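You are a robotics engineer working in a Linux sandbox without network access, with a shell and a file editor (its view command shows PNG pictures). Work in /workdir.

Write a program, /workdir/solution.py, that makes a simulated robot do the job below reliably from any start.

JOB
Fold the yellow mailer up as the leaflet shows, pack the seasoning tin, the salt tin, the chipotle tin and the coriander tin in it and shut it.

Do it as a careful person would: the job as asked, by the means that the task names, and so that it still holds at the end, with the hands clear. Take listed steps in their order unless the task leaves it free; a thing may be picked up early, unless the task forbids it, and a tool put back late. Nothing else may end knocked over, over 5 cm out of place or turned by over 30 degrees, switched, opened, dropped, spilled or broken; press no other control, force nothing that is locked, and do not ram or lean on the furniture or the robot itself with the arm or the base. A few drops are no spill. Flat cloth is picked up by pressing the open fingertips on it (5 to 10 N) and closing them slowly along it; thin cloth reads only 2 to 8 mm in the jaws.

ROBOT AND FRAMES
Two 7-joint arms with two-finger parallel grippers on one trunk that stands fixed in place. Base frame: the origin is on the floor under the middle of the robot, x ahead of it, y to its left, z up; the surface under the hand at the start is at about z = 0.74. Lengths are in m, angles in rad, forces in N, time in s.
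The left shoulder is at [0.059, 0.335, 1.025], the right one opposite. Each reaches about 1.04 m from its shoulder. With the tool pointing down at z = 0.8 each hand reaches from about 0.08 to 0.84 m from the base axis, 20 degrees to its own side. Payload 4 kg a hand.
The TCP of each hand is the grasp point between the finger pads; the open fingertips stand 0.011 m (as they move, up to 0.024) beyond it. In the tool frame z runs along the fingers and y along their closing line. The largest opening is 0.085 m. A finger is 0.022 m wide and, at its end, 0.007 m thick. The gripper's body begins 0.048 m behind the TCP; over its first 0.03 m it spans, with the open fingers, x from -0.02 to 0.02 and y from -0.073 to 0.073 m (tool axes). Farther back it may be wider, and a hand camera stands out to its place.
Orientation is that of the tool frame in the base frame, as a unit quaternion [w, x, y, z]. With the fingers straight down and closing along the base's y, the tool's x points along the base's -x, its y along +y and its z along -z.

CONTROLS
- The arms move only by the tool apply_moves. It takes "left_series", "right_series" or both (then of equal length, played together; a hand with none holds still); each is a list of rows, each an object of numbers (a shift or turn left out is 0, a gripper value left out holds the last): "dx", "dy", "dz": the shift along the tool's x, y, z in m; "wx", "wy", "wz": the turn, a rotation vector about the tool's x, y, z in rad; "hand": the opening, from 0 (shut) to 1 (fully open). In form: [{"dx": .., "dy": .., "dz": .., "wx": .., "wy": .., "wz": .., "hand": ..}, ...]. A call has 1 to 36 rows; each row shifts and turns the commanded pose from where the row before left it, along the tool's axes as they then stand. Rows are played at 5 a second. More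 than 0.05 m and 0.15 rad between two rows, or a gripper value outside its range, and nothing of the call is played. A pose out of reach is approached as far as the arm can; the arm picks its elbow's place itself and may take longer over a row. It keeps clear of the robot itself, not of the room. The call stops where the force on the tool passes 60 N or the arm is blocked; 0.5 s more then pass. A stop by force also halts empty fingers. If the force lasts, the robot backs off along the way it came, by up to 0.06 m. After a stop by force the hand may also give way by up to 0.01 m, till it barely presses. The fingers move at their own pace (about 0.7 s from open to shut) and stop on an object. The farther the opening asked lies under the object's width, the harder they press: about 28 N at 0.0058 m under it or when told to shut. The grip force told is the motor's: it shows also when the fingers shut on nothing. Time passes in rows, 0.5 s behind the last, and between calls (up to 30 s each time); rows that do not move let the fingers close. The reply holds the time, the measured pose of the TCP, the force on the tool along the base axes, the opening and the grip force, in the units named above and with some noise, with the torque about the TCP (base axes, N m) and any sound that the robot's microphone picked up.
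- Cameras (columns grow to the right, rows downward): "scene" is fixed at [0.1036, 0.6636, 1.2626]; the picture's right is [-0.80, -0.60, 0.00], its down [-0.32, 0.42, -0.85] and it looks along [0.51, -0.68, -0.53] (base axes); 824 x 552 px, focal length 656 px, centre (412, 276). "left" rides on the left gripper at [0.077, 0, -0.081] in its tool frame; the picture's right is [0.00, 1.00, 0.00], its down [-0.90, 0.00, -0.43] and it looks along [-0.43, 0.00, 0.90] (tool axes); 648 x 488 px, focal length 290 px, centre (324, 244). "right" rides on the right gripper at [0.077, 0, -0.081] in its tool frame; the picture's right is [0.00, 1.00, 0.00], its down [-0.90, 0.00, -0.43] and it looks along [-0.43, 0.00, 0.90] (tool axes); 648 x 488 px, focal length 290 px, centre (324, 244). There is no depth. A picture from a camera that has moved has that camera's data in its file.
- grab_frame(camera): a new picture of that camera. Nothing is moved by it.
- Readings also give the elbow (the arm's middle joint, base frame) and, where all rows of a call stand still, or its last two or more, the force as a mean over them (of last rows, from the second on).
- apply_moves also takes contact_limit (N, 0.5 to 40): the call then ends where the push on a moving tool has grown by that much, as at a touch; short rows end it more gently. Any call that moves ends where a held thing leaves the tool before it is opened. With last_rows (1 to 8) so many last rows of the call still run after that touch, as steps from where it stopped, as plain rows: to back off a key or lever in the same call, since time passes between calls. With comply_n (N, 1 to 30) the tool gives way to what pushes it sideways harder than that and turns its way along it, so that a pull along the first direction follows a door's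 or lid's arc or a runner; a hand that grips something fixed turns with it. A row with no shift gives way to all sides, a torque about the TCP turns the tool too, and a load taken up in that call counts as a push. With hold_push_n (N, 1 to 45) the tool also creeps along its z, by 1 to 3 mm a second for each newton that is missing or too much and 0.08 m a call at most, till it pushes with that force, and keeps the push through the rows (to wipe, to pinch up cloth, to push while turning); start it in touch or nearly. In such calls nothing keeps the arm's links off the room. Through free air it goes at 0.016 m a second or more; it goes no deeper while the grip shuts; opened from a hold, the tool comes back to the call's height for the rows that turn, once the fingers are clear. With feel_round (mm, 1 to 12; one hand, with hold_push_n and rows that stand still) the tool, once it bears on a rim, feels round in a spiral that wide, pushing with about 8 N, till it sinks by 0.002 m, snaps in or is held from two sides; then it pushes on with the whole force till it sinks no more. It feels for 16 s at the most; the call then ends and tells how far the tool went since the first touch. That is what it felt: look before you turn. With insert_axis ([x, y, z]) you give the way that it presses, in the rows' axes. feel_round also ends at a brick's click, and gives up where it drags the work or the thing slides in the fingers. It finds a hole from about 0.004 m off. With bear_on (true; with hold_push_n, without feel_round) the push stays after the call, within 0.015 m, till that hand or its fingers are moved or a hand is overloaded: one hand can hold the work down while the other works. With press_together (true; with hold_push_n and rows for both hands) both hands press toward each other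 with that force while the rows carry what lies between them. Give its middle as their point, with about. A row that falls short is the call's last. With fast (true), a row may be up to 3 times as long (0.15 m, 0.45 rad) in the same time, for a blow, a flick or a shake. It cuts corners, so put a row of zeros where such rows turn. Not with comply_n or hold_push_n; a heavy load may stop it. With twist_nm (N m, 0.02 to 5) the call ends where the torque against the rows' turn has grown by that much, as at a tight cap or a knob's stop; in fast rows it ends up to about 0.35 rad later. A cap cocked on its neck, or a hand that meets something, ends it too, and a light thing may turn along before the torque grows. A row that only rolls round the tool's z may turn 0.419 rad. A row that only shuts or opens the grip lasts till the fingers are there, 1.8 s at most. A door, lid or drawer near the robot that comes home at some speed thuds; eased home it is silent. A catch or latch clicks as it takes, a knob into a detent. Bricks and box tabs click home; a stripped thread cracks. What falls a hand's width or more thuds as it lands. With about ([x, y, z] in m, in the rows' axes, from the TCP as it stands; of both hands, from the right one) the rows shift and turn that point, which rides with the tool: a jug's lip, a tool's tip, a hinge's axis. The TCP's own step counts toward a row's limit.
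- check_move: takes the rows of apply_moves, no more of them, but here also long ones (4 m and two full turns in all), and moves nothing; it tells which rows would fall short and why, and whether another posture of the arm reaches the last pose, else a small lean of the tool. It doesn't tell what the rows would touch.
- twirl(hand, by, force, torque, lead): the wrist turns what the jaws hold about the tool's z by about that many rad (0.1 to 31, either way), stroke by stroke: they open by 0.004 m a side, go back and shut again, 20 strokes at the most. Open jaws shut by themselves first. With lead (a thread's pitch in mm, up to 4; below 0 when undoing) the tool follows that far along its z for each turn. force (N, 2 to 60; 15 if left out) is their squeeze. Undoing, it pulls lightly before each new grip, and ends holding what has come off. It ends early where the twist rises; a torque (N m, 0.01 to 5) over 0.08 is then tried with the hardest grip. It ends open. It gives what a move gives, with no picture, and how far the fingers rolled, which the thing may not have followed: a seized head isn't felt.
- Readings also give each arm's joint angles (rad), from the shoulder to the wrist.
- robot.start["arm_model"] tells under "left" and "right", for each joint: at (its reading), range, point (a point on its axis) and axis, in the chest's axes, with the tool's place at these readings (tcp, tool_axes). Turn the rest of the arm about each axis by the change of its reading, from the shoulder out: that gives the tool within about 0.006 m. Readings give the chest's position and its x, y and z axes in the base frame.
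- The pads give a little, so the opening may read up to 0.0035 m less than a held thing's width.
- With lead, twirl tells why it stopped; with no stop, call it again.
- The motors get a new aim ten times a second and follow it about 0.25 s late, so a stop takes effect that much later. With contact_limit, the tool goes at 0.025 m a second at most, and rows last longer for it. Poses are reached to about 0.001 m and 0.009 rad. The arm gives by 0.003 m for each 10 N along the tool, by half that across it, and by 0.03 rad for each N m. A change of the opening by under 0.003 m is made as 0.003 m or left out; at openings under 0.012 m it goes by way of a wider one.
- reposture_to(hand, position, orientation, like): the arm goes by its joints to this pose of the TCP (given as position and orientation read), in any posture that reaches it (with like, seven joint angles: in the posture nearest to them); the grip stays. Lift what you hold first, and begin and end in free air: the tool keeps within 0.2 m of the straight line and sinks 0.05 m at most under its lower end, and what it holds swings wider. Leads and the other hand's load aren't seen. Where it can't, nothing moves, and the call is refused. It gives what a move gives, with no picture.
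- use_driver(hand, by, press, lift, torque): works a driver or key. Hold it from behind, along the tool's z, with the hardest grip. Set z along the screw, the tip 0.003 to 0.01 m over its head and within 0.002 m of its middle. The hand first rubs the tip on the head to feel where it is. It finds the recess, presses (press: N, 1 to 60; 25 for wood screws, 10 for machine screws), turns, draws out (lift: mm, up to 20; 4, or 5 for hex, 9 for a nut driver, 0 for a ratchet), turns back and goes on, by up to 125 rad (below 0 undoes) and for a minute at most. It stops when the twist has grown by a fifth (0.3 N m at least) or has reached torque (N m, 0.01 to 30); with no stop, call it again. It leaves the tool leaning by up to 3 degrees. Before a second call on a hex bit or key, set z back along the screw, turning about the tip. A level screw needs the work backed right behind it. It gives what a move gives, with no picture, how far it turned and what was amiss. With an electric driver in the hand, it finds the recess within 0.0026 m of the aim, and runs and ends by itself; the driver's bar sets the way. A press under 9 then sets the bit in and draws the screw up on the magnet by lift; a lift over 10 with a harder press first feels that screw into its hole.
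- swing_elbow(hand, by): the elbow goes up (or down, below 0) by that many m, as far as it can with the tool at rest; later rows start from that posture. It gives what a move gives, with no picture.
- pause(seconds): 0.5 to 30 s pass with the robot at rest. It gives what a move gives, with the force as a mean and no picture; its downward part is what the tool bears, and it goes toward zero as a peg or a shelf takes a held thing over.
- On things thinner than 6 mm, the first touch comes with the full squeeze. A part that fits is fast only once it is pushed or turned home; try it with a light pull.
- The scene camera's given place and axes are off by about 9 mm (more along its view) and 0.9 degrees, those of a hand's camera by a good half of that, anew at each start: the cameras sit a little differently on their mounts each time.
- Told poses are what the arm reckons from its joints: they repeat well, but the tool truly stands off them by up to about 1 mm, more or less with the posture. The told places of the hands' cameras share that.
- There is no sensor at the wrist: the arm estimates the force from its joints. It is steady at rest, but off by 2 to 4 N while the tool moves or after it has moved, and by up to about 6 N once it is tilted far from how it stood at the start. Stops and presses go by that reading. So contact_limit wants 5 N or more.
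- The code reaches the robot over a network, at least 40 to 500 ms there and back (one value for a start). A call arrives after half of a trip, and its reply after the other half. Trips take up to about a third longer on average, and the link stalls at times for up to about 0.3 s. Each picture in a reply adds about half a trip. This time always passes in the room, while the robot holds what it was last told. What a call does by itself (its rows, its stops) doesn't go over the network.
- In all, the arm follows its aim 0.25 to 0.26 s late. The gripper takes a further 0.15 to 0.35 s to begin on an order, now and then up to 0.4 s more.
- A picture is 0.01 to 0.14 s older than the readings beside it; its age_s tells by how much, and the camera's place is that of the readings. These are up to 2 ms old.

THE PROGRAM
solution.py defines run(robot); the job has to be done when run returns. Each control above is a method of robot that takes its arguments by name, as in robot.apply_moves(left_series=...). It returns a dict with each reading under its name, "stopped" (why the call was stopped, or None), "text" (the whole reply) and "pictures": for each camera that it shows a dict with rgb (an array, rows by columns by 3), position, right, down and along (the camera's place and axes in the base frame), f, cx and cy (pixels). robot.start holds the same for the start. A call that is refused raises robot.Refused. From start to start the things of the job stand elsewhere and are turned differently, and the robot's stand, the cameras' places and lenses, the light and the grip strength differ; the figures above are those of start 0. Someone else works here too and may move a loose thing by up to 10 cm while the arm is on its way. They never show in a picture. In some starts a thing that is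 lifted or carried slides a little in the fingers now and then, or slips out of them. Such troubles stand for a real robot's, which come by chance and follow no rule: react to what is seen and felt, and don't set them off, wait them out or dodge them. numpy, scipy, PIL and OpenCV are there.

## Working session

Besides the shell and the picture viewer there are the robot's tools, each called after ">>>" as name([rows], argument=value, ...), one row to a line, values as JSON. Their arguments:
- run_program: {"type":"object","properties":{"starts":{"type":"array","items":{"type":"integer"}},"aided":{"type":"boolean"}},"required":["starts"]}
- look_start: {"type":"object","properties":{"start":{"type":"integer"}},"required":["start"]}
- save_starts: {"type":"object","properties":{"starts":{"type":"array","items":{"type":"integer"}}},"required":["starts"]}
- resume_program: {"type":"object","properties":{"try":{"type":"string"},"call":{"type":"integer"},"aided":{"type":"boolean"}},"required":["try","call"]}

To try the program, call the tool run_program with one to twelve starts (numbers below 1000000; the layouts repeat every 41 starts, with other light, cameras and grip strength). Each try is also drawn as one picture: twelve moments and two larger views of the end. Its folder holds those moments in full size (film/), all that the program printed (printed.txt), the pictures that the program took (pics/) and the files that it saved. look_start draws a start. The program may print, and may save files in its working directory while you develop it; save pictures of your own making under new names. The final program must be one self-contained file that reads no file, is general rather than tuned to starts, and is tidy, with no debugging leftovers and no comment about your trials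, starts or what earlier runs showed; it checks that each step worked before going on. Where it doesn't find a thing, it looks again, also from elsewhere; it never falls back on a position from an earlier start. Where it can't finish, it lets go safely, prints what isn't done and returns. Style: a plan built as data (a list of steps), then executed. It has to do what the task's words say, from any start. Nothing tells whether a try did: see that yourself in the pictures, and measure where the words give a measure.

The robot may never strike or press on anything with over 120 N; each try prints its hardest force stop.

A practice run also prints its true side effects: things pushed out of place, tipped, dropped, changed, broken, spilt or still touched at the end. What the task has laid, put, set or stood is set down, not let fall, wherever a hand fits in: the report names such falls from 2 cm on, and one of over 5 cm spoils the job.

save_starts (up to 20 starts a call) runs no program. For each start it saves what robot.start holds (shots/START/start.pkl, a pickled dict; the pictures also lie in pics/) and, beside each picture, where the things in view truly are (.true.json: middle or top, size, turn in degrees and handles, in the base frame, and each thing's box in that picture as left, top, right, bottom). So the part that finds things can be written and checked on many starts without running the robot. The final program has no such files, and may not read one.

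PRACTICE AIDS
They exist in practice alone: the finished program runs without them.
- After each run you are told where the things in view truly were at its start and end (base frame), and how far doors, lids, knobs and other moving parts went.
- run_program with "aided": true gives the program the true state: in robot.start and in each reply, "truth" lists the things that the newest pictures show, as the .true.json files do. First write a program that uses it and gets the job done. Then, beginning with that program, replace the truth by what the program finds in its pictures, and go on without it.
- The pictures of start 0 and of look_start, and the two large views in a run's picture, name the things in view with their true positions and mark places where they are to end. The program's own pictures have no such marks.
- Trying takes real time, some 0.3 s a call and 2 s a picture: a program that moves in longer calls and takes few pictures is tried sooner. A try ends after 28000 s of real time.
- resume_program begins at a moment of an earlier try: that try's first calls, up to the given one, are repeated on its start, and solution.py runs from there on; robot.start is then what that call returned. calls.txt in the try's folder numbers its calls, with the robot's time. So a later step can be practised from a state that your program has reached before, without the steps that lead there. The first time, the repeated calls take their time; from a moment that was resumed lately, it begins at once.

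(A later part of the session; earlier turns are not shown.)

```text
truly, parts that move: yellow mailer right lid wing turns from 90 (shut) to 0 (open) degrees: 0 at the start, -4.8 to 115.2 on the way, 93.8 at the end; yellow mailer right back ear turns from 90 (shut) to 0 (open) degrees: 0 at the start, -33.7 to 141.8 on the way, 89.4 at the end; yellow mailer right inner wall turns from 90 (shut) to 0 (open) degrees: -0 at the start, -0 to 109.8 on the way, 85.5 at the end; yellow mailer right wall top turns from 90 (shut) to 0 (open) degrees: -0 at the start, -0.5 to 97.9 on the way, 93.8 at the end; yellow mailer right outer wall turns from 90 (shut) to 0 (open) degrees: -0 at the start, -0 to 90.4 on the way, 89.5 at the end; yellow mailer left back ear turns from 90 (shut) to 0 (open) degrees: 0 at the start, -33.7 to 147.4 on the way, 89.5 at the end; yellow mailer left outer wall turns from 90 (shut) to 0 (open) degrees: -0 at the start, -0 to 90.4 on the way, 89.5 at the end; yellow mailer left wall top turns from 90 (shut) to 0 (open) degrees: -0 at the start, -0.7 to 98.4 on the way, 94.1 at the end

start 22: the program ran to its end; ended at 875 s after 482 calls; force stops 0; side effects: none; picture: runs/068_start22/film.png
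truly, at the start (base frame, m): yellow mailer middle [0.435, -0.095, 0.741], turned -101.0 degrees; seasoning tin middle [0.468, 0.294, 0.749], turned -104.0 degrees; yellow mailer inside top [0.439, -0.096, 0.743], turned -101.0 degrees; salt tin middle [0.642, 0.161, 0.749], turned -12.0 degrees; chipotle tin middle [0.672, -0.3, 0.749], turned -146.0 degrees; coriander tin middle [0.717, -0.379, 0.749], turned 99.0 degrees; yellow mailer right back ear middle [0.492, -0.216, 0.741], turned to 0.0 degrees (shut 90.0, open 0.0); yellow mailer right lid wing middle [0.573, -0.222, 0.741], turned to 0.0 degrees (shut 90.0, open 0.0); yellow mailer right inner wall middle [0.4, -0.273, 0.741], turned to -0.0 degrees (shut 90.0, open 0.0); yellow mailer right wall top middle [0.406, -0.242, 0.741], turned to -0.0 degrees (shut 90.0, open 0.0); yellow mailer left inner wall middle [0.469, 0.083, 0.741], turned to -0.0 degrees (shut 90.0, open 0.0); yellow mailer left wall top middle [0.463, 0.052, 0.741], turned to -0.0 degrees (shut 90.0, open 0.0); yellow mailer right outer wall middle [0.412, -0.211, 0.741], turned to -0.0 degrees (shut 90.0, open 0.0); yellow mailer left outer wall middle [0.457, 0.02, 0.741], turned to -0.0 degrees (shut 90.0, open 0.0); yellow mailer left front ear middle [0.378, 0.025, 0.741], turned to -0.0 degrees (shut 90.0, open 0.0); yellow mailer left back ear middle [0.533, -0.005, 0.741], turned to 0.0 degrees (shut 90.0, open 0.0)
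truly, at the end (base frame, m): yellow mailer right wall top middle [0.464, -0.072, 0.799], turned to 93.0 degrees (shut 90.0, open 0.0); yellow mailer left wall top middle [0.468, 0.098, 0.799], turned to 94.0 degrees (shut 90.0, open 0.0); yellow mailer left outer wall middle [0.468, 0.102, 0.771], turned to 89.5 degrees (shut 90.0, open 0.0); yellow mailer right outer wall middle [0.464, -0.076, 0.771], turned to 89.5 degrees (shut 90.0, open 0.0); yellow mailer left lid wing middle [0.469, 0.089, 0.776], turned to 93.8 degrees (shut 90.0, open 0.0); yellow mailer right lid wing middle [0.466, -0.063, 0.776], turned to 93.8 degrees (shut 90.0, open 0.0); yellow mailer right inner wall middle [0.464, -0.068, 0.771], turned to 86.3 degrees (shut 90.0, open 0.0); yellow mailer left inner wall middle [0.468, 0.094, 0.771], turned to 85.3 degrees (shut 90.0, open 0.0); yellow mailer lid middle [0.466, 0.013, 0.797], turned to 91.4 degrees (shut 90.0, open 0.0); yellow mailer front wall middle [0.414, 0.014, 0.77], turned to 89.2 degrees (shut 90.0, open 0.0); yellow mailer tuck flap middle [0.417, 0.014, 0.769], turned to 88.1 degrees (shut 90.0, open 0.0); yellow mailer back wall middle [0.517, 0.012, 0.771], turned to 91.2 degrees (shut 90.0, open 0.0)
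truly, parts that move: yellow mailer right back ear turns from 90 (shut) to 0 (open) degrees: 0 at the start, -28.7 to 143.6 on the way, 89.5 at the end; yellow mailer right lid wing turns from 90 (shut) to 0 (open) degrees: 0 at the start, -4.1 to 115.4 on the way, 93.8 at the end; yellow mailer right inner wall turns from 90 (shut) to 0 (open) degrees: -0 at the start, -0 to 109.8 on the way, 86.3 at the end; yellow mailer right wall top turns from 90 (shut) to 0 (open) degrees: -0 at the start, -0.7 to 98.3 on the way, 93 at the end; yellow mailer left inner wall turns from 90 (shut) to 0 (open) degrees: -0 at the start, -0 to 109 on the way, 85.3 at the end; yellow mailer left wall top turns from 90 (shut) to 0 (open) degrees: -0 at the start, -0 to 99.5 on the way, 94 at the end; yellow mailer right outer wall turns from 90 (shut) to 0 (open) degrees: -0 at the start, -0.1 to 90.4 on the way, 89.5 at the end; yellow mailer left outer wall turns from 90 (shut) to 0 (open) degrees: -0 at the start, -0 to 90.4 on the way, 89.5 at the end

start 25: the program ran to its end; ended at 989 s after 511 calls; force stops 0; side effects: none; picture: runs/068_start25/film.png
truly, at the start (base frame, m): yellow mailer middle [0.549, 0.027, 0.741], turned 132.0 degrees; seasoning tin middle [0.417, 0.324, 0.749], turned -44.0 degrees; yellow mailer inside top [0.546, 0.025, 0.743], turned 132.0 degrees; salt tin middle [0.525, 0.327, 0.749], turned -84.0 degrees; chipotle tin middle [0.572, -0.332, 0.749], turned -150.0 degrees; coriander tin middle [0.515, -0.236, 0.749], turned 0.0 degrees; yellow mailer left lid wing middle [0.497, -0.153, 0.741], turned to 0.0 degrees (shut 90.0, open 0.0); yellow mailer left back ear middle [0.563, -0.105, 0.741], turned to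 0.0 degrees (shut 90.0, open 0.0); yellow mailer right front ear middle [0.535, 0.16, 0.741], turned to -0.0 degrees (shut 90.0, open 0.0); yellow mailer lid middle [0.431, -0.08, 0.741], turned to -0.0 degrees (shut 90.0, open 0.0); yellow mailer back wall middle [0.489, -0.027, 0.741], turned to -0.0 degrees (shut 90.0, open 0.0); yellow mailer right inner wall middle [0.427, 0.162, 0.741], turned to -0.0 degrees (shut 90.0, open 0.0); yellow mailer right wall top middle [0.448, 0.138, 0.741], turned to -0.0 degrees (shut 90.0, open 0.0); yellow mailer right outer wall middle [0.47, 0.114, 0.741], turned to -0.0 degrees (shut 90.0, open 0.0); yellow mailer left outer wall middle [0.628, -0.059, 0.741], turned to -0.0 degrees (shut 90.0, open 0.0); yellow mailer left wall top middle [0.65, -0.083, 0.741], turned to -0.0 degrees (shut 90.0, open 0.0)
truly, at the end (base frame, m): yellow mailer left wall top middle [0.459, 0.1, 0.799], turned to 91.0 degrees (shut 90.0, open 0.0); yellow mailer right wall top middle [0.469, -0.07, 0.799], turned to 93.5 degrees (shut 90.0, open 0.0); yellow mailer left outer wall middle [0.459, 0.103, 0.771], turned to 89.5 degrees (shut 90.0, open 0.0); yellow mailer right outer wall middle [0.469, -0.073, 0.771], turned to 89.5 degrees (shut 90.0, open 0.0); yellow mailer left lid wing middle [0.461, 0.091, 0.776], turned to 91.9 degrees (shut 90.0, open 0.0); yellow mailer right lid wing middle [0.469, -0.06, 0.776], turned to 93.9 degrees (shut 90.0, open 0.0); yellow mailer left inner wall middle [0.459, 0.096, 0.771], turned to 88.3 degrees (shut 90.0, open 0.0); yellow mailer right inner wall middle [0.469, -0.066, 0.771], turned to 85.8 degrees (shut 90.0, open 0.0); yellow mailer lid middle [0.464, 0.015, 0.797], turned to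 91.4 degrees (shut 90.0, open 0.0); yellow mailer front wall middle [0.412, 0.012, 0.77], turned to 89.2 degrees (shut 90.0, open 0.0); yellow mailer tuck flap middle [0.415, 0.012, 0.769], turned to 88.1 degrees (shut 90.0, open 0.0); yellow mailer back wall middle [0.515, 0.018, 0.771], turned to 91.2 degrees (shut 90.0, open 0.0)
truly, parts that move: yellow mailer left lid wing turns from 90 (shut) to 0 (open) degrees: 0 at the start, 0 to 112.7 on the way, 91.9 at the end; yellow mailer left back ear turns from 90 (shut) to 0 (open) degrees: 0 at the start, -29.1 to 146.2 on the way, 89.5 at the end; yellow mailer right front ear turns from 90 (shut) to 0 (open) degrees: -0 at the start, -27.8 to 147.7 on the way, 89.4 at the end; yellow mailer lid turns from 90 (shut) to 0 (open) degrees: -0 at the start, -0 to 91.4 on the way, 91.4 at the end; yellow mailer back wall turns from 90 (shut) to 0 (open) degrees: -0 at the start, -0 to 148.7 on the way, 91.2 at the end; yellow mailer right inner wall turns from 90 (shut) to 0 (open) degrees: -0 at the start, -0 to 109.8 on the way, 85.8 at the end; yellow mailer right wall top turns from 90 (shut) to 0 (open) degrees: -0 at the start, -0.8 to 98.5 on the way, 93.5 at the end; yellow mailer right outer wall turns from 90 (shut) to 0 (open) degrees: -0 at the start, -0 to 90.4 on the way, 89.5 at the end

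start 26: the program ran to its end; ended at 892 s after 486 calls; force stops 0; side effects: none; picture: runs/068_start26/film.png
truly, at the start (base frame, m): yellow mailer middle [0.518, 0.083, 0.741], turned -87.0 degrees; seasoning tin middle [0.416, 0.342, 0.749], turned 99.0 degrees; yellow mailer inside top [0.522, 0.083, 0.743], turned -87.0 degrees; salt tin middle [0.644, 0.263, 0.749], turned -93.0 degrees; chipotle tin middle [0.44, -0.275, 0.749], turned -35.0 degrees; coriander tin middle [0.564, -0.298, 0.749], turned 169.0 degrees; yellow mailer right inner wall middle [0.526, -0.098, 0.741], turned to -0.0 degrees (shut 90.0, open 0.0); yellow mailer right wall top middle [0.525, -0.067, 0.741], turned to -0.0 degrees (shut 90.0, open 0.0); yellow mailer right outer wall middle [0.523, -0.034, 0.741], turned to -0.0 degrees (shut 90.0, open 0.0); yellow mailer right front ear middle [0.444, -0.028, 0.741], turned to -0.0 degrees (shut 90.0, open 0.0); yellow mailer right back ear middle [0.602, -0.021, 0.741], turned to 0.0 degrees (shut 90.0, open 0.0); yellow mailer right lid wing middle [0.682, -0.008, 0.741], turned to 0.0 degrees (shut 90.0, open 0.0); yellow mailer left front ear middle [0.434, 0.187, 0.741], turned to -0.0 degrees (shut 90.0, open 0.0); yellow mailer front wall middle [0.438, 0.079, 0.741], turned to 0.0 degrees (shut 90.0, open 0.0); yellow mailer left outer wall middle [0.513, 0.2, 0.741], turned to -0.0 degrees (shut 90.0, open 0.0); yellow mailer back wall middle [0.599, 0.087, 0.741], turned to -0.0 degrees (shut 90.0, open 0.0)
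truly, at the end (base frame, m): yellow mailer left wall top middle [0.468, 0.106, 0.799], turned to 93.9 degrees (shut 90.0, open 0.0); yellow mailer right wall top middle [0.481, -0.064, 0.799], turned to 90.7 degrees (shut 90.0, open 0.0); yellow mailer left outer wall middle [0.468, 0.109, 0.771], turned to 89.5 degrees (shut 90.0, open 0.0); yellow mailer right outer wall middle [0.481, -0.067, 0.771], turned to 89.5 degrees (shut 90.0, open 0.0); yellow mailer left lid wing middle [0.47, 0.097, 0.776], turned to 93.4 degrees (shut 90.0, open 0.0); yellow mailer left inner wall middle [0.468, 0.102, 0.771], turned to 85.3 degrees (shut 90.0, open 0.0); yellow mailer right lid wing middle [0.481, -0.054, 0.776], turned to 93.8 degrees (shut 90.0, open 0.0); yellow mailer right inner wall middle [0.48, -0.06, 0.771], turned to 88.6 degrees (shut 90.0, open 0.0); yellow mailer lid middle [0.475, 0.021, 0.797], turned to 91.4 degrees (shut 90.0, open 0.0); yellow mailer front wall middle [0.423, 0.017, 0.77], turned to 89.2 degrees (shut 90.0, open 0.0); yellow mailer tuck flap middle [0.426, 0.017, 0.769], turned to 88.2 degrees (shut 90.0, open 0.0); yellow mailer back wall middle [0.525, 0.025, 0.771], turned to 91.3 degrees (shut 90.0, open 0.0)
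truly, parts that move: yellow mailer right inner wall turns from 90 (shut) to 0 (open) degrees: -0 at the start, -0 to 110 on the way, 88.6 at the end; yellow mailer right wall top turns from 90 (shut) to 0 (open) degrees: -0 at the start, -0.7 to 98.6 on the way, 90.7 at the end; yellow mailer right outer wall turns from 90 (shut) to 0 (open) degrees: -0 at the start, -0 to 90.4 on the way, 89.5 at the end; yellow mailer right front ear turns from 90 (shut) to 0 (open) degrees: -0 at the start, -27.7 to 147.8 on the way, 89.4 at the end; yellow mailer right back ear turns from 90 (shut) to 0 (open) degrees: 0 at the start, -31.8 to 143.7 on the way, 89.4 at the end; yellow mailer right lid wing turns from 90 (shut) to 0 (open) degrees: 0 at the start, -4.6 to 114.8 on the way, 93.8 at the end; yellow mailer left front ear turns from 90 (shut) to 0 (open) degrees: -0 at the start, -27.7 to 148.2 on the way, 89.4 at the end; yellow mailer front wall turns from 90 (shut) to 0 (open) degrees: 0 at the start, 0 to 148.1 on the way, 89.2 at the end

start 29: the program ran to its end; ended at 842 s after 479 calls; force stops 0; side effects: none; picture: runs/068_start29/film.png
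truly, at the start (base frame, m): yellow mailer middle [0.464, 0.014, 0.741], turned -109.0 degrees; seasoning tin middle [0.616, 0.315, 0.749], turned -35.0 degrees; yellow mailer inside top [0.468, 0.012, 0.743], turned -109.0 degrees; salt tin middle [0.709, 0.343, 0.749], turned 148.0 degrees; chipotle tin middle [0.483, -0.267, 0.749], turned 17.0 degrees; coriander tin middle [0.63, -0.232, 0.749], turned -157.0 degrees; yellow mailer left inner wall middle [0.524, 0.185, 0.741], turned to -0.0 degrees (shut 90.0, open 0.0); yellow mailer right back ear middle [0.503, -0.114, 0.741], turned to 0.0 degrees (shut 90.0, open 0.0); yellow mailer right inner wall middle [0.404, -0.157, 0.741], turned to -0.0 degrees (shut 90.0, open 0.0); yellow mailer left wall top middle [0.514, 0.155, 0.741], turned to -0.0 degrees (shut 90.0, open 0.0); yellow mailer right wall top middle [0.414, -0.128, 0.741], turned to -0.0 degrees (shut 90.0, open 0.0); yellow mailer right lid wing middle [0.582, -0.132, 0.741], turned to 0.0 degrees (shut 90.0, open 0.0); yellow mailer left outer wall middle [0.503, 0.125, 0.741], turned to -0.0 degrees (shut 90.0, open 0.0); yellow mailer left front ear middle [0.425, 0.141, 0.741], turned to -0.0 degrees (shut 90.0, open 0.0); yellow mailer right outer wall middle [0.425, -0.097, 0.741], turned to -0.0 degrees (shut 90.0, open 0.0); yellow mailer left back ear middle [0.574, 0.089, 0.741], turned to 0.0 degrees (shut 90.0, open 0.0)
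truly, at the end (base frame, m): yellow mailer left wall top middle [0.462, 0.102, 0.799], turned to 94.0 degrees (shut 90.0, open 0.0); yellow mailer right wall top middle [0.459, -0.068, 0.799], turned to 92.5 degrees (shut 90.0, open 0.0); yellow mailer left outer wall middle [0.462, 0.106, 0.771], turned to 89.5 degrees (shut 90.0, open 0.0); yellow mailer right outer wall middle [0.459, -0.071, 0.771], turned to 89.5 degrees (shut 90.0, open 0.0); yellow mailer left lid wing middle [0.463, 0.093, 0.776], turned to 93.9 degrees (shut 90.0, open 0.0); yellow mailer left inner wall middle [0.462, 0.099, 0.771], turned to 85.3 degrees (shut 90.0, open 0.0); yellow mailer right lid wing middle [0.461, -0.059, 0.776], turned to 93.7 degrees (shut 90.0, open 0.0); yellow mailer right inner wall middle [0.459, -0.064, 0.771], turned to 86.8 degrees (shut 90.0, open 0.0); yellow mailer lid middle [0.461, 0.017, 0.797], turned to 91.4 degrees (shut 90.0, open 0.0); yellow mailer front wall middle [0.409, 0.018, 0.77], turned to 89.2 degrees (shut 90.0, open 0.0); yellow mailer tuck flap middle [0.412, 0.018, 0.769], turned to 88.1 degrees (shut 90.0, open 0.0); yellow mailer back wall middle [0.512, 0.016, 0.771], turned to 91.2 degrees (shut 90.0, open 0.0)
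truly, parts that move: yellow mailer left inner wall turns from 90 (shut) to 0 (open) degrees: -0 at the start, -0 to 109.3 on the way, 85.3 at the end; yellow mailer right back ear turns from 90 (shut) to 0 (open) degrees: 0 at the start, -27.8 to 143.2 on the way, 89.5 at the end; yellow mailer right inner wall turns from 90 (shut) to 0 (open) degrees: -0 at the start, -0 to 109.9 on the way, 86.8 at the end; yellow mailer left wall top turns from 90 (shut) to 0 (open) degrees: -0 at the start, -0.6 to 98.5 on the way, 94 at the end; yellow mailer right wall top turns from 90 (shut) to 0 (open) degrees: -0 at the start, -0.8 to 98.1 on the way, 92.5 at the end; yellow mailer right lid wing turns from 90 (shut) to 0 (open) degrees: 0 at the start, -4.7 to 116.8 on the way, 93.7 at the end; yellow mailer left outer wall turns from 90 (shut) to 0 (open) degrees: -0 at the start, -0 to 90.4 on the way, 89.5 at the end; yellow mailer left front ear turns from 90 (shut) to 0 (open) degrees: -0 at the start, -27.8 to 150.8 on the way, 89.4 at the end

start 41: the program ran to its end; ended at 874 s after 466 calls; force stops 0; side effects: none; picture: runs/068_start41/film.png
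truly, at the start (base frame, m): yellow mailer middle [0.487, 0.023, 0.741], turned -69.0 degrees; seasoning tin middle [0.431, 0.333, 0.749], turned -157.0 degrees; yellow mailer inside top [0.491, 0.025, 0.743], turned -69.0 degrees; salt tin middle [0.565, 0.308, 0.749], turned 136.0 degrees; chipotle tin middle [0.502, -0.334, 0.749], turned -171.0 degrees; coriander tin middle [0.654, -0.383, 0.749], turned -150.0 degrees; yellow mailer left back ear middle [0.523, 0.152, 0.741], turned to 0.0 degrees (shut 90.0, open 0.0); yellow mailer left inner wall middle [0.423, 0.193, 0.741], turned to -0.0 degrees (shut 90.0, open 0.0); yellow mailer left wall top middle [0.434, 0.163, 0.741], turned to -0.0 degrees (shut 90.0, open 0.0); yellow mailer left outer wall middle [0.445, 0.133, 0.741], turned to -0.0 degrees (shut 90.0, open 0.0); yellow mailer left lid wing middle [0.601, 0.172, 0.741], turned to 0.0 degrees (shut 90.0, open 0.0); yellow mailer right inner wall middle [0.552, -0.146, 0.741], turned to -0.0 degrees (shut 90.0, open 0.0); yellow mailer right wall top middle [0.54, -0.117, 0.741], turned to -0.0 degrees (shut 90.0, open 0.0); yellow mailer left front ear middle [0.375, 0.096, 0.741], turned to -0.0 degrees (shut 90.0, open 0.0); yellow mailer back wall middle [0.562, 0.052, 0.741], turned to -0.0 degrees (shut 90.0, open 0.0); yellow mailer right front ear middle [0.451, -0.105, 0.741], turned to -0.0 degrees (shut 90.0, open 0.0)
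truly, at the end (base frame, m): yellow mailer right wall top middle [0.48, -0.073, 0.799], turned to 93.9 degrees (shut 90.0, open 0.0); yellow mailer left wall top middle [0.456, 0.096, 0.799], turned to 94.1 degrees (shut 90.0, open 0.0); yellow mailer right outer wall middle [0.48, -0.076, 0.771], turned to 89.5 degrees (shut 90.0, open 0.0); yellow mailer left outer wall middle [0.455, 0.099, 0.771], turned to 89.5 degrees (shut 90.0, open 0.0); yellow mailer right lid wing middle [0.479, -0.063, 0.776], turned to 94.0 degrees (shut 90.0, open 0.0); yellow mailer left lid wing middle [0.458, 0.087, 0.776], turned to 91.6 degrees (shut 90.0, open 0.0); yellow mailer right inner wall middle [0.479, -0.069, 0.771], turned to 85.4 degrees (shut 90.0, open 0.0); yellow mailer left inner wall middle [0.456, 0.092, 0.771], turned to 85.2 degrees (shut 90.0, open 0.0); yellow mailer lid middle [0.468, 0.012, 0.797], turned to 91.5 degrees (shut 90.0, open 0.0); yellow mailer front wall middle [0.416, 0.004, 0.77], turned to 89.3 degrees (shut 90.0, open 0.0); yellow mailer tuck flap middle [0.419, 0.005, 0.769], turned to 88.0 degrees (shut 90.0, open 0.0); yellow mailer back wall middle [0.518, 0.019, 0.771], turned to 91.1 degrees (shut 90.0, open 0.0)
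truly, parts that move: yellow mailer left back ear turns from 90 (shut) to 0 (open) degrees: 0 at the start, -30.6 to 146.2 on the way, 89.5 at the end; yellow mailer left inner wall turns from 90 (shut) to 0 (open) degrees: -0 at the start, -0 to 109.2 on the way, 85.2 at the end; yellow mailer left wall top turns from 90 (shut) to 0 (open) degrees: -0 at the start, -0.5 to 98.7 on the way, 94.1 at the end; yellow mailer left outer wall turns from 90 (shut) to 0 (open) degrees: -0 at the start, -0 to 90.4 on the way, 89.5 at the end; yellow mailer left lid wing turns from 90 (shut) to 0 (open) degrees: 0 at the start, 0 to 111 on the way, 91.6 at the end; yellow mailer right inner wall turns from 90 (shut) to 0 (open) degrees: -0 at the start, -0 to 110.3 on the way, 85.4 at the end; yellow mailer right wall top turns from 90 (shut) to 0 (open) degrees: -0 at the start, -0.7 to 98.4 on the way, 93.9 at the end; yellow mailer left front ear turns from 90 (shut) to 0 (open) degrees: -0 at the start, -27.8 to 148.8 on the way, 89.4 at the end

start 42: the program ran to its end; ended at 908 s after 488 calls; force stops 0; side effects: none; picture: runs/068_start42/film.png
truly, at the start (base frame, m): yellow mailer middle [0.418, -0.128, 0.741], turned -72.0 degrees; seasoning tin middle [0.628, 0.096, 0.749], turned -106.0 degrees; yellow mailer inside top [0.422, -0.126, 0.743], turned -72.0 degrees; salt tin middle [0.424, 0.151, 0.749], turned -144.0 degrees; chipotle tin middle [0.404, -0.397, 0.749], turned 105.0 degrees; coriander tin middle [0.541, -0.417, 0.749], turned 114.0 degrees; yellow mailer left wall top middle [0.371, 0.015, 0.741], turned to -0.0 degrees (shut 90.0, open 0.0); yellow mailer left inner wall middle [0.361, 0.044, 0.741], turned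 to -0.0 degrees (shut 90.0, open 0.0); yellow mailer left outer wall middle [0.381, -0.016, 0.741], turned to -0.0 degrees (shut 90.0, open 0.0); yellow mailer left back ear middle [0.459, -0.001, 0.741], turned to 0.0 degrees (shut 90.0, open 0.0); yellow mailer left front ear middle [0.309, -0.051, 0.741], turned to -0.0 degrees (shut 90.0, open 0.0); yellow mailer left lid wing middle [0.539, 0.016, 0.741], turned to 0.0 degrees (shut 90.0, open 0.0); yellow mailer back wall middle [0.495, -0.102, 0.741], turned to -0.0 degrees (shut 90.0, open 0.0); yellow mailer front wall middle [0.342, -0.153, 0.741], turned to 0.0 degrees (shut 90.0, open 0.0); yellow mailer lid middle [0.569, -0.077, 0.741], turned to -0.0 degrees (shut 90.0, open 0.0); yellow mailer right inner wall middle [0.475, -0.3, 0.741], turned to -0.0 degrees (shut 90.0, open 0.0)
truly, at the end (base frame, m): yellow mailer middle [0.466, 0.015, 0.741], turned -90.0 degrees; yellow mailer right wall top middle [0.466, -0.071, 0.799], turned to 94.0 degrees (shut 90.0, open 0.0); yellow mailer left wall top middle [0.467, 0.1, 0.799], turned to 93.8 degrees (shut 90.0, open 0.0); yellow mailer right outer wall middle [0.466, -0.074, 0.771], turned to 89.5 degrees (shut 90.0, open 0.0); yellow mailer left outer wall middle [0.467, 0.103, 0.771], turned to 89.5 degrees (shut 90.0, open 0.0); yellow mailer right lid wing middle [0.467, -0.061, 0.776], turned to 93.9 degrees (shut 90.0, open 0.0); yellow mailer right inner wall middle [0.466, -0.067, 0.771], turned to 85.3 degrees (shut 90.0, open 0.0); yellow mailer left lid wing middle [0.468, 0.09, 0.776], turned to 94.1 degrees (shut 90.0, open 0.0); yellow mailer left inner wall middle [0.467, 0.096, 0.771], turned to 85.4 degrees (shut 90.0, open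 0.0); yellow mailer lid middle [0.467, 0.015, 0.797], turned to 91.5 degrees (shut 90.0, open 0.0); yellow mailer front wall middle [0.414, 0.015, 0.77], turned to 89.2 degrees (shut 90.0, open 0.0); yellow mailer tuck flap middle [0.417, 0.015, 0.769], turned to 88.1 degrees (shut 90.0, open 0.0); yellow mailer back wall middle [0.517, 0.014, 0.771], turned to 91.2 degrees (shut 90.0, open 0.0); leaflet middle [0.84, -0.221, 0.873], turned -88.0 degrees
truly, parts that move: yellow mailer left wall top turns from 90 (shut) to 0 (open) degrees: -0 at the start, -0.6 to 99.4 on the way, 93.8 at the end; yellow mailer left inner wall turns from 90 (shut) to 0 (open) degrees: -0 at the start, -0 to 109.1 on the way, 85.4 at the end; yellow mailer left outer wall turns from 90 (shut) to 0 (open) degrees: -0 at the start, -0 to 90.5 on the way, 89.5 at the end; yellow mailer left back ear turns from 90 (shut) to 0 (open) degrees: 0 at the start, -29 to 145.6 on the way, 89.5 at the end; yellow mailer left front ear turns from 90 (shut) to 0 (open) degrees: -0 at the start, -27.8 to 149.3 on the way, 89.4 at the end; yellow mailer left lid wing turns from 90 (shut) to 0 (open) degrees: 0 at the start, 0 to 116.4 on the way, 94.1 at the end; yellow mailer back wall turns from 90 (shut) to 0 (open) degrees: -0 at the start, -0 to 148.7 on the way, 91.2 at the end; yellow mailer front wall turns from 90 (shut) to 0 (open) degrees: 0 at the start, 0 to 148.5 on the way, 89.2 at the end

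start 49: the program ran to its end; ended at 974 s after 530 calls; force stops 0; side effects: none; picture: runs/068_start49/film.png
truly, at the start (base frame, m): yellow mailer middle [0.535, -0.083, 0.741], turned 116.0 degrees; seasoning tin middle [0.814, 0.284, 0.749], turned 123.0 degrees; yellow mailer inside top [0.531, -0.085, 0.743], turned 116.0 degrees; salt tin middle [0.531, 0.213, 0.749], turned 97.0 degrees; chipotle tin middle [0.494, -0.323, 0.749], turned -141.0 degrees; coriander tin middle [0.668, -0.367, 0.749], turned -134.0 degrees; yellow mailer left inner wall middle [0.616, -0.245, 0.741], turned to -0.0 degrees (shut 90.0, open 0.0); yellow mailer left back ear middle [0.512, -0.214, 0.741], turned to 0.0 degrees (shut 90.0, open 0.0); yellow mailer left wall top middle [0.602, -0.217, 0.741], turned to -0.0 degrees (shut 90.0, open 0.0); yellow mailer left lid wing middle [0.436, -0.242, 0.741], turned to 0.0 degrees (shut 90.0, open 0.0); yellow mailer left outer wall middle [0.587, -0.188, 0.741], turned to -0.0 degrees (shut 90.0, open 0.0); yellow mailer right inner wall middle [0.454, 0.08, 0.741], turned to 0.0 degrees (shut 90.0, open 0.0); yellow mailer left front ear middle [0.653, -0.144, 0.741], turned to -0.0 degrees (shut 90.0, open 0.0); yellow mailer right wall top middle [0.468, 0.051, 0.741], turned to -0.0 degrees (shut 90.0, open 0.0); yellow mailer back wall middle [0.463, -0.119, 0.741], turned to -0.0 degrees (shut 90.0, open 0.0); yellow mailer right front ear middle [0.558, 0.049, 0.741], turned to -0.0 degrees (shut 90.0, open 0.0)
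truly, at the end (base frame, m): yellow mailer middle [0.51, 0.014, 0.741], turned -90.0 degrees; yellow mailer left wall top middle [0.51, 0.1, 0.799], turned to 91.5 degrees (shut 90.0, open 0.0); yellow mailer right wall top middle [0.509, -0.071, 0.799], turned to 91.6 degrees (shut 90.0, open 0.0); yellow mailer left outer wall middle [0.51, 0.103, 0.771], turned to 89.5 degrees (shut 90.0, open 0.0); yellow mailer right outer wall middle [0.509, -0.074, 0.771], turned to 89.5 degrees (shut 90.0, open 0.0); yellow mailer left lid wing middle [0.511, 0.09, 0.776], turned to 93.8 degrees (shut 90.0, open 0.0); yellow mailer right lid wing middle [0.511, -0.061, 0.776], turned to 93.9 degrees (shut 90.0, open 0.0); yellow mailer left inner wall middle [0.51, 0.096, 0.771], turned to 87.8 degrees (shut 90.0, open 0.0); yellow mailer right inner wall middle [0.509, -0.067, 0.771], turned to 87.7 degrees (shut 90.0, open 0.0); yellow mailer lid middle [0.51, 0.014, 0.797], turned to 91.4 degrees (shut 90.0, open 0.0); yellow mailer front wall middle [0.458, 0.015, 0.77], turned to 89.2 degrees (shut 90.0, open 0.0); yellow mailer tuck flap middle [0.461, 0.015, 0.769], turned to 88.1 degrees (shut 90.0, open 0.0); yellow mailer back wall middle [0.561, 0.014, 0.771], turned to 91.2 degrees (shut 90.0, open 0.0)
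truly, parts that move: yellow mailer left inner wall turns from 90 (shut) to 0 (open) degrees: -0 at the start, -0 to 108.8 on the way, 87.8 at the end; yellow mailer left back ear turns from 90 (shut) to 0 (open) degrees: 0 at the start, -29.1 to 148.4 on the way, 89.5 at the end; yellow mailer left wall top turns from 90 (shut) to 0 (open) degrees: -0 at the start, -0.6 to 98.7 on the way, 91.5 at the end; yellow mailer left lid wing turns from 90 (shut) to 0 (open) degrees: 0 at the start, 0 to 120.9 on the way, 93.8 at the end; yellow mailer left outer wall turns from 90 (shut) to 0 (open) degrees: -0 at the start, -0 to 90.4 on the way, 89.5 at the end; yellow mailer right inner wall turns from 90 (shut) to 0 (open) degrees: 0 at the start, 0 to 108.6 on the way, 87.7 at the end; yellow mailer left front ear turns from 90 (shut) to 0 (open) degrees: -0 at the start, -25.6 to 148.8 on the way, 89.4 at the end; yellow mailer right wall top turns from 90 (shut) to 0 (open) degrees: -0 at the start, -0.8 to 98.4 on the way, 91.6 at the end

start 46: the program ran to its end; ended at 1054 s after 523 calls; force stops 0; side effects: none; picture: runs/068_start46/film.png
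truly, at the start (base frame, m): yellow mailer middle [0.459, 0.107, 0.741], turned 42.0 degrees; seasoning tin middle [0.562, 0.384, 0.749], turned 27.0 degrees; yellow mailer inside top [0.457, 0.11, 0.743], turned 42.0 degrees; salt tin middle [0.654, 0.295, 0.749], turned -79.0 degrees; chipotle tin middle [0.632, -0.076, 0.749], turned -115.0 degrees; coriander tin middle [0.623, -0.232, 0.749], turned 80.0 degrees; yellow mailer left front ear middle [0.434, -0.024, 0.741], turned to -0.0 degrees (shut 90.0, open 0.0); yellow mailer right lid wing middle [0.424, 0.291, 0.741], turned to 0.0 degrees (shut 90.0, open 0.0); yellow mailer right back ear middle [0.485, 0.238, 0.741], turned to 0.0 degrees (shut 90.0, open 0.0); yellow mailer front wall middle [0.514, 0.048, 0.741], turned to 0.0 degrees (shut 90.0, open 0.0); yellow mailer right inner wall middle [0.593, 0.229, 0.741], turned to -0.0 degrees (shut 90.0, open 0.0); yellow mailer right wall top middle [0.57, 0.208, 0.741], turned to -0.0 degrees (shut 90.0, open 0.0); yellow mailer right outer wall middle [0.546, 0.186, 0.741], turned to -0.0 degrees (shut 90.0, open 0.0); yellow mailer left outer wall middle [0.373, 0.028, 0.741], turned to -0.0 degrees (shut 90.0, open 0.0); yellow mailer lid middle [0.352, 0.225, 0.741], turned to -0.0 degrees (shut 90.0, open 0.0); yellow mailer left wall top middle [0.349, 0.006, 0.741], turned to -0.0 degrees (shut 90.0, open 0.0)
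truly, at the end (base frame, m): yellow mailer right wall top middle [0.473, -0.073, 0.799], turned to 91.0 degrees (shut 90.0, open 0.0); yellow mailer left wall top middle [0.462, 0.098, 0.799], turned to 93.4 degrees (shut 90.0, open 0.0); yellow mailer right outer wall middle [0.473, -0.076, 0.771], turned to 89.5 degrees (shut 90.0, open 0.0); yellow mailer left outer wall middle [0.462, 0.101, 0.771], turned to 89.5 degrees (shut 90.0, open 0.0); yellow mailer right lid wing middle [0.473, -0.063, 0.776], turned to 93.6 degrees (shut 90.0, open 0.0); yellow mailer left lid wing middle [0.464, 0.088, 0.776], turned to 93.0 degrees (shut 90.0, open 0.0); yellow mailer right inner wall middle [0.472, -0.069, 0.771], turned to 88.3 degrees (shut 90.0, open 0.0); yellow mailer left inner wall middle [0.462, 0.094, 0.771], turned to 85.9 degrees (shut 90.0, open 0.0); yellow mailer lid middle [0.468, 0.013, 0.797], turned to 91.5 degrees (shut 90.0, open 0.0); yellow mailer front wall middle [0.416, 0.009, 0.77], turned to 89.3 degrees (shut 90.0, open 0.0); yellow mailer tuck flap middle [0.419, 0.009, 0.769], turned to 88.0 degrees (shut 90.0, open 0.0); yellow mailer back wall middle [0.518, 0.016, 0.771], turned to 91.1 degrees (shut 90.0, open 0.0)
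truly, parts that move: yellow mailer left front ear turns from 90 (shut) to 0 (open) degrees: -0 at the start, -27.4 to 147.9 on the way, 89.4 at the end; yellow mailer right lid wing turns from 90 (shut) to 0 (open) degrees: 0 at the start, -5.9 to 117.5 on the way, 93.6 at the end; yellow mailer right back ear turns from 90 (shut) to 0 (open) degrees: 0 at the start, -27.8 to 145.3 on the way, 89.4 at the end; yellow mailer front wall turns from 90 (shut) to 0 (open) degrees: 0 at the start, 0 to 148 on the way, 89.3 at the end; yellow mailer right inner wall turns from 90 (shut) to 0 (open) degrees: -0 at the start, -0 to 110.1 on the way, 88.3 at the end; yellow mailer right wall top turns from 90 (shut) to 0 (open) degrees: -0 at the start, -0.8 to 98.2 on the way, 91 at the end; yellow mailer right outer wall turns from 90 (shut) to 0 (open) degrees: -0 at the start, -0 to 90.4 on the way, 89.5 at the end; yellow mailer left outer wall turns from 90 (shut) to 0 (open) degrees: -0 at the start, -0 to 90.5 on the way, 89.5 at the end

start 54: the program ran to its end; ended at 972 s after 497 calls; force stops 0; side effects: none; picture: runs/068_start54/film.png
truly, at the start (base frame, m): yellow mailer middle [0.526, -0.062, 0.741], turned -45.0 degrees; seasoning tin middle [0.487, 0.344, 0.749], turned -60.0 degrees; yellow mailer inside top [0.529, -0.059, 0.743], turned -45.0 degrees; salt tin middle [0.694, 0.291, 0.749], turned -67.0 degrees; chipotle tin middle [0.658, -0.295, 0.749], turned 121.0 degrees; coriander tin middle [0.445, -0.335, 0.749], turned 159.0 degrees; yellow mailer left lid wing middle [0.569, 0.121, 0.741], turned to 0.0 degrees (shut 90.0, open 0.0); yellow mailer right front ear middle [0.546, -0.194, 0.741], turned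 to -0.0 degrees (shut 90.0, open 0.0); yellow mailer left back ear middle [0.506, 0.07, 0.741], turned to 0.0 degrees (shut 90.0, open 0.0); yellow mailer front wall middle [0.469, -0.119, 0.741], turned to 0.0 degrees (shut 90.0, open 0.0); yellow mailer right outer wall middle [0.609, -0.145, 0.741], turned to -0.0 degrees (shut 90.0, open 0.0); yellow mailer right wall top middle [0.632, -0.168, 0.741], turned to -0.0 degrees (shut 90.0, open 0.0); yellow mailer left inner wall middle [0.398, 0.066, 0.741], turned to -0.0 degrees (shut 90.0, open 0.0); yellow mailer left wall top middle [0.42, 0.044, 0.741], turned to -0.0 degrees (shut 90.0, open 0.0); yellow mailer right inner wall middle [0.655, -0.19, 0.741], turned to -0.0 degrees (shut 90.0, open 0.0); yellow mailer left outer wall middle [0.443, 0.021, 0.741], turned to -0.0 degrees (shut 90.0, open 0.0)
truly, at the end (base frame, m): yellow mailer left wall top middle [0.505, 0.095, 0.799], turned to 94.0 degrees (shut 90.0, open 0.0); yellow mailer right wall top middle [0.522, -0.075, 0.8], turned to 90.2 degrees (shut 90.0, open 0.0); yellow mailer left outer wall middle [0.504, 0.098, 0.771], turned to 89.5 degrees (shut 90.0, open 0.0); yellow mailer right outer wall middle [0.522, -0.078, 0.771], turned to 89.5 degrees (shut 90.0, open 0.0); yellow mailer left lid wing middle [0.507, 0.085, 0.776], turned to 93.6 degrees (shut 90.0, open 0.0); yellow mailer right lid wing middle [0.522, -0.065, 0.776], turned to 93.9 degrees (shut 90.0, open 0.0); yellow mailer left inner wall middle [0.505, 0.091, 0.771], turned to 85.3 degrees (shut 90.0, open 0.0); yellow mailer right inner wall middle [0.522, -0.071, 0.771], turned to 89.1 degrees (shut 90.0, open 0.0); yellow mailer lid middle [0.514, 0.01, 0.797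], turned to 91.3 degrees (shut 90.0, open 0.0); yellow mailer front wall middle [0.462, 0.005, 0.77], turned to 89.1 degrees (shut 90.0, open 0.0); yellow mailer tuck flap middle [0.465, 0.005, 0.769], turned to 88.2 degrees (shut 90.0, open 0.0); yellow mailer back wall middle [0.564, 0.015, 0.771], turned to 91.3 degrees (shut 90.0, open 0.0)
truly, parts that move: yellow mailer left lid wing turns from 90 (shut) to 0 (open) degrees: 0 at the start, 0 to 115.7 on the way, 93.6 at the end; yellow mailer right front ear turns from 90 (shut) to 0 (open) degrees: -0 at the start, -27.8 to 148.3 on the way, 89.4 at the end; yellow mailer left back ear turns from 90 (shut) to 0 (open) degrees: 0 at the start, -28 to 146.6 on the way, 89.5 at the end; yellow mailer front wall turns from 90 (shut) to 0 (open) degrees: 0 at the start, 0 to 148.5 on the way, 89.1 at the end; yellow mailer right outer wall turns from 90 (shut) to 0 (open) degrees: -0 at the start, -0 to 90.5 on the way, 89.5 at the end; yellow mailer right wall top turns from 90 (shut) to 0 (open) degrees: -0 at the start, -1 to 98.4 on the way, 90.2 at the end; yellow mailer left inner wall turns from 90 (shut) to 0 (open) degrees: -0 at the start, -0 to 109.4 on the way, 85.3 at the end; yellow mailer left wall top turns from 90 (shut) to 0 (open) degrees: -0 at the start, -0.6 to 98.8 on the way, 94 at the end
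```

```bash
cd /workdir && ./S 068 | grep -v 'MOVED\|lid merits 90.0 90'; for d in runs/068*; do echo $d $(grep -o '[LR]W=[0-9]*' $d/log.txt | tail -2) $(tail -1 $d/log.txt); done
```

```text
== runs/068_start18
 *** #380 heard: thud
 tin#386 salt None true [-133 466 189] 0.749 0
 tin#392 salt None true [-133 466 189] 0.749 0
 tin#395 salt None true [-133 466 189] 0.749 0
 look#430 [ 80 468 20] ERR[-91.4 -4.7 -17.9] LI=87(97) LT=92(83) RI=89(97) RT=90(83)
 *** #432 heard: thud
pack the salt tin: the mailer is not seen as it should be
 tin#483 coriander None true [289 534 188] 0.749 0
 look#503 [ 80 468 20] ERR[ 0 -8 -5.8] ba=91(87) li=-5(0) RI=89(97) RT=90(83)
 *** #540 right hand out of reach, approached as far as the arm can: row 31 (row 31: joint 6 at its end (1 is at the shoulder); short by 0.013 m and 0.087 rad)
bend the right wing in: a pose is out of reach
 *** #541 right hand out of reach, approached as far as the arm can: row 2 (row 2: joint 6 at its end (1 is at the shoulder); short by 0.015 m and 0.017 rad)
get clear: a pose is out of reach
 *** #542 right hand out of reach, approached as far as the arm can: row 1 (row 1: joint 6 at its end (1 is at the shoulder); short by 0.009 m and 0.0 rad)
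get clear: a pose is out of reach
 *** #543 right hand out of reach, approached as far as the arm can: row 1 (row 1: joint 6 at its end (1 is at the shoulder); short by 0.009 m and 0.0 rad)
get clear: a pose is out of reach
#543 t=1035 1417s bend the right wing in FAILED Fr=5 Fl=14 rq6=2.05 
== runs/068_start19
#163 t=313 417s fold the right ears in ok Fr=5 Fl=34 elX=615 rq5=2.69 rq3+=0.61 
== runs/068_start21
== runs/068_start22
== runs/068_start25
#221 t=450 619s fold the left ears in ok Fr=34 Fl=3 lq5=2.73 lq3+=0.52 
== runs/068_start26
#203 t=408 584s fold the left ears in ok Fr=36 Fl=3 lq5=2.73 lq3+=0.56 
== runs/068_start29
== runs/068_start41
 tin#366 coriander None true [480 659 -56] 0.749 0
 tin#370 coriander None true [480 659 -56] 0.749 0
== runs/068_start42
#181 t=363 512s fold the right ears in ok Fr=3 Fl=37 elX=614 rq5=2.69 rq3+=0.6 
== runs/068_start46
== runs/068_start49
== runs/068_start54
runs/068_start18 #543 t=1035 1417s bend the right wing in FAILED Fr=5 Fl=14 rq6=2.05
runs/068_start19 RW=94 LW=92 #468 t=869 1269s shut the lid ok Fr=8 Fl=5
runs/068_start21 RW=94 LW=92 #483 t=888 1392s shut the lid ok Fr=7 Fl=3
runs/068_start22 RW=94 LW=94 #482 t=875 1325s shut the lid ok Fr=7 Fl=4
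runs/068_start25 RW=94 LW=92 #511 t=988 1416s shut the lid ok Fr=7 Fl=2
runs/068_start26 RW=94 LW=93 #486 t=892 1364s shut the lid ok Fr=9 Fl=3
runs/068_start29 RW=94 LW=94 #479 t=841 1327s shut the lid ok Fr=5 Fl=4
runs/068_start41 RW=94 LW=92 #466 t=874 1276s shut the lid ok Fr=8 Fl=5
runs/068_start42 RW=94 LW=94 #488 t=908 1403s shut the lid ok Fr=8 Fl=3
runs/068_start46 RW=94 LW=93 #523 t=1054 1593s shut the lid ok Fr=8 Fl=5
runs/068_start49 LW=94 LW=94 #530 t=973 1409s shut the lid ok Fr=8 Fl=5
runs/068_start54 RW=94 LW=94 #497 t=971 1356s shut the lid ok Fr=10 Fl=3
```

```bash
cd /workdir; ./L -v 068_start18 | sed 's/ L[IT]=[0-9]*([0-9]*)//g; s/ R[IT]=[0-9]*([0-9]*)//g' | awk '/pack the seasoning/{f=1} f' | cut -c1-150 | head -60; ./J 068_start18 376 436 | cut -c1-110; ls runs/068_start18/state*
```

```text
#349 t=714 1028s pack the seasoning tin ok Fr=4 Fl=4 
 look#359 [-11 463 2]
 tin#366 chipotle [ 14.1 469.7 2.2] true [ 15 470 1] 0.752 0
 look#369 [-11 463 2]
#369 t=752 1071s pack the chipotle tin ok Fr=4 Fl=2 
 look#379 [-11 463 2]
 *** #380 heard: thud
 *** #380 stopped in row 9 (left hand): the held thing left the tool
 tin#386 salt None true [-133 466 189] 0.749 0
 look#389 [-11 463 2]
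 tin#392 salt None true [-133 466 189] 0.749 0
 tin#395 salt None true [-133 466 189] 0.749 0
 *** #416 stopped in row 6 (left hand): the force on the tool changed by as much as was asked
 look#430 [ 80 468 20] ERR[-91.4 -4.7 -17.9]
 *** #432 heard: thud
 *** #432 stopped in row 14 (left hand): the held thing left the tool
pack the salt tin: the mailer is not seen as it should be
 MOVED 126
 look#447 [ 80 468 20] li=-5(0)
 look#457 [ 80 468 20] ba=91(87) li=-5(0)
 *** #460 stopped in row 6 (left hand): the force on the tool changed by as much as was asked
 tin#464 salt [ 56.2 463.5 19.2] true [ 56 463 20] 0.77 0
 look#470 [ 80 468 20] li=-5(0)
#470 t=913 1249s pack the salt tin ok Fr=4 Fl=4 
 *** #479 stopped in row 15 (right hand): the held thing left the tool
 look#481 [ 80 468 20] ba=91(88)
 tin#483 coriander None true [289 534 188] 0.749 0
 look#489 [ 80 468 20]
 look#503 [ 80 468 20] ERR[ 0 -8 -5.8] ba=91(87) li=-5(0)
 tin#510 coriander [105.7 464.2 14.2] true [103 471 14] 0.752 0
 look#516 [ 80 468 20] li=-5(0)
#516 t=981 1326s pack the coriander tin ok Fr=4 Fl=4 
 look#518 [ 80 468 20] li=-5(0)
 look#535 [ 78 475 20] fl=51(110)
#535 t=1018 1389s bend the tuck flap ok Fr=5 Fl=4 
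 look#537 [ 78 475 20] fl=51(110) li=-4(0)
 *** #540 right hand out of reach, approached as far as the arm can: row 31 (row 31: joint 6 at its end (1 is at the shoulder); short by 0.013 m and 0
bend the right wing in: a pose is out of reach
 *** #541 right hand out of reach, approached as far as the arm can: row 2 (row 2: joint 6 at its end (1 is at the shoulder); short by 0.015 m and 0.0
get clear: a pose is out of reach
 *** #542 right hand out of reach, approached as far as the arm can: row 1 (row 1: joint 6 at its end (1 is at the shoulder); short by 0.009 m and 0.0
get clear: a pose is out of reach
 *** #543 right hand out of reach, approached as far as the arm can: row 1 (row 1: joint 6 at its end (1 is at the shoulder); short by 0.009 m and 0.0
get clear: a pose is out of reach
#543 t=1035 1417s bend the right wing in FAILED Fr=5 Fl=14 rq6=2.05 
376 app r tip [189 451 190] F [-1 0 -3] l tip [-391 386 5] F [ 2 0 -1]
377 app r tip [189 451 190] F [-2 1 -3] l tip [-390 386 36] F [ 1 -1 0]
378 app r tip [189 451 190] F [-2 0 -3] l tip [-211 455 39] F [ 2 0 -0]
380 app r tip [189 451 190] F [-2 1 -3] l tip [-96 461 90] F [ 1 1 -0]
381 app r tip [189 451 190] F [-2 1 -3] l tip [-36 464 90] F [ 2 -0 1]
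382 app r tip [189 451 190] F [-2 1 -3] l tip [-36 464 39] F [ 0 -1 2]
383 app r tip [189 451 190] F [-2 1 -3] l tip [-37 464 39] F [1 1 2]
384 app r tip [189 451 190] F [-2 1 -3] l tip [-37 464 135] F [1 0 0]
386 app r tip [189 451 190] F [ 0 -1 -3] l tip [-171 447 139] F [ 2 -1 1]
387 app r tip [189 451 190] F [ 0 -1 -4] l tip [-211 435 190] F [ 2 -2 0]
390 app r tip [200 440 200] F [-1 -1 -1] l tip [-199 439 199] F [ 1 -0 -0]
393 app r tip [220 501 279] F [ 1 -1 -1] l tip [-220 500 280] F [ 2 1 -0]
396 app r tip [260 449 300] F [ 0 -0 -2] l tip [-260 450 300] F [2 1 1]
399 app r tip [269 465 189] F [-0 -3 -2] l tip [-270 465 190] F [ 2 -1 2]
401 app r tip [270 465 190] F [-2 -2 -3] l tip [-134 467 114] F [ 2 -1 3]
403 app r tip [270 465 189] F [ 1 2 -3] l tip [-134 464 41] F [ 2 -1 -2]
405 app r tip [270 465 190] F [ 1 1 -3] l tip [-271 471 196] F [1 1 1]
407 app r tip [270 465 190] F [ 0 -1 -3] l tip [-146 529 119] F [ 0 -1 0]
409 app r tip [269 465 190] F [-1 -2 -4] l tip [-148 527 45] F [2 0 2]
411 app r tip [270 465 190] F [-1 -1 -3] l tip [-148 528 6] F [ 1 -1 0]
412 app r tip [270 465 190] F [-1 -1 -4] l tip [-149 527 7] F [ 1 -0 0]
413 app r tip [270 465 190] F [-1 -2 -4] l tip [-149 527 37] F [ 1 -1 -0]
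414 app r tip [270 465 190] F [-1 -1 -3] l tip [-332 463 38] F [2 0 0]
415 app r tip [270 465 190] F [-1 -1 -3] l tip [-332 464 22] F [ 1 -1 1]
416 app r tip [270 465 190] F [-1 -1 -3] l tip [-333 464 7] F [ 0 -0 2]
417 app r tip [270 465 190] F [-1 -1 -3] l tip [-332 464 6] F [ 1 -1 2]
418 app r tip [270 465 190] F [-1 -1 -3] l tip [-332 463 101] F [ 2 -1 0]
420 app r tip [270 465 190] F [-1 -0 -2] l tip [-269 465 190] F [ 2 -1 -0]
422 app r tip [270 465 190] F [-1 -0 -3] l tip [-330 467 114] F [ 3 -0 2]
424 app r tip [270 465 190] F [-1 -0 -2] l tip [-330 467 45] F [ 2 -1 2]
426 app r tip [270 465 190] F [-1 -0 -2] l tip [-330 466 4] F [ 1 -0 2]
427 app r tip [270 465 190] F [-1 0 -2] l tip [-330 466 5] F [0 0 1]
428 app r tip [269 465 190] F [-1 0 -2] l tip [-330 467 35] F [ 1 -0 -1]
429 app r tip [270 465 190] F [-1 1 -2] l tip [-211 457 41] F [ 1 1 -1]
431 app r tip [270 465 190] F [-0 0 -3] l tip [-211 457 131] F [ 2 -1 -0]
432 app r tip [270 465 190] F [-0 0 -3] l tip [-267 462 130] F [ 3 1 -0]
433 app r tip [270 465 190] F [-0 -0 -2] l tip [-330 466 131] F [2 0 0]
434 app r tip [270 465 190] F [-1 0 -2] l tip [-330 465 19] F [2 0 1]
435 app r tip [270 465 190] F [-1 0 -2] l tip [-330 465 18] F [2 1 2]
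436 app r tip [270 465 190] F [-1 -0 -3] l tip [-331 466 114] F [ 2 -0 -1]
runs/068_start18/state_116.pkl
runs/068_start18/state_132.pkl
runs/068_start18/state_159.pkl
runs/068_start18/state_181.pkl
runs/068_start18/state_20.pkl
runs/068_start18/state_206.pkl
runs/068_start18/state_224.pkl
runs/068_start18/state_266.pkl
runs/068_start18/state_310.pkl
runs/068_start18/state_326.pkl
runs/068_start18/state_349.pkl
runs/068_start18/state_369.pkl
runs/068_start18/state_470.pkl
runs/068_start18/state_516.pkl
runs/068_start18/state_535.pkl
runs/068_start18/state_82.pkl
```

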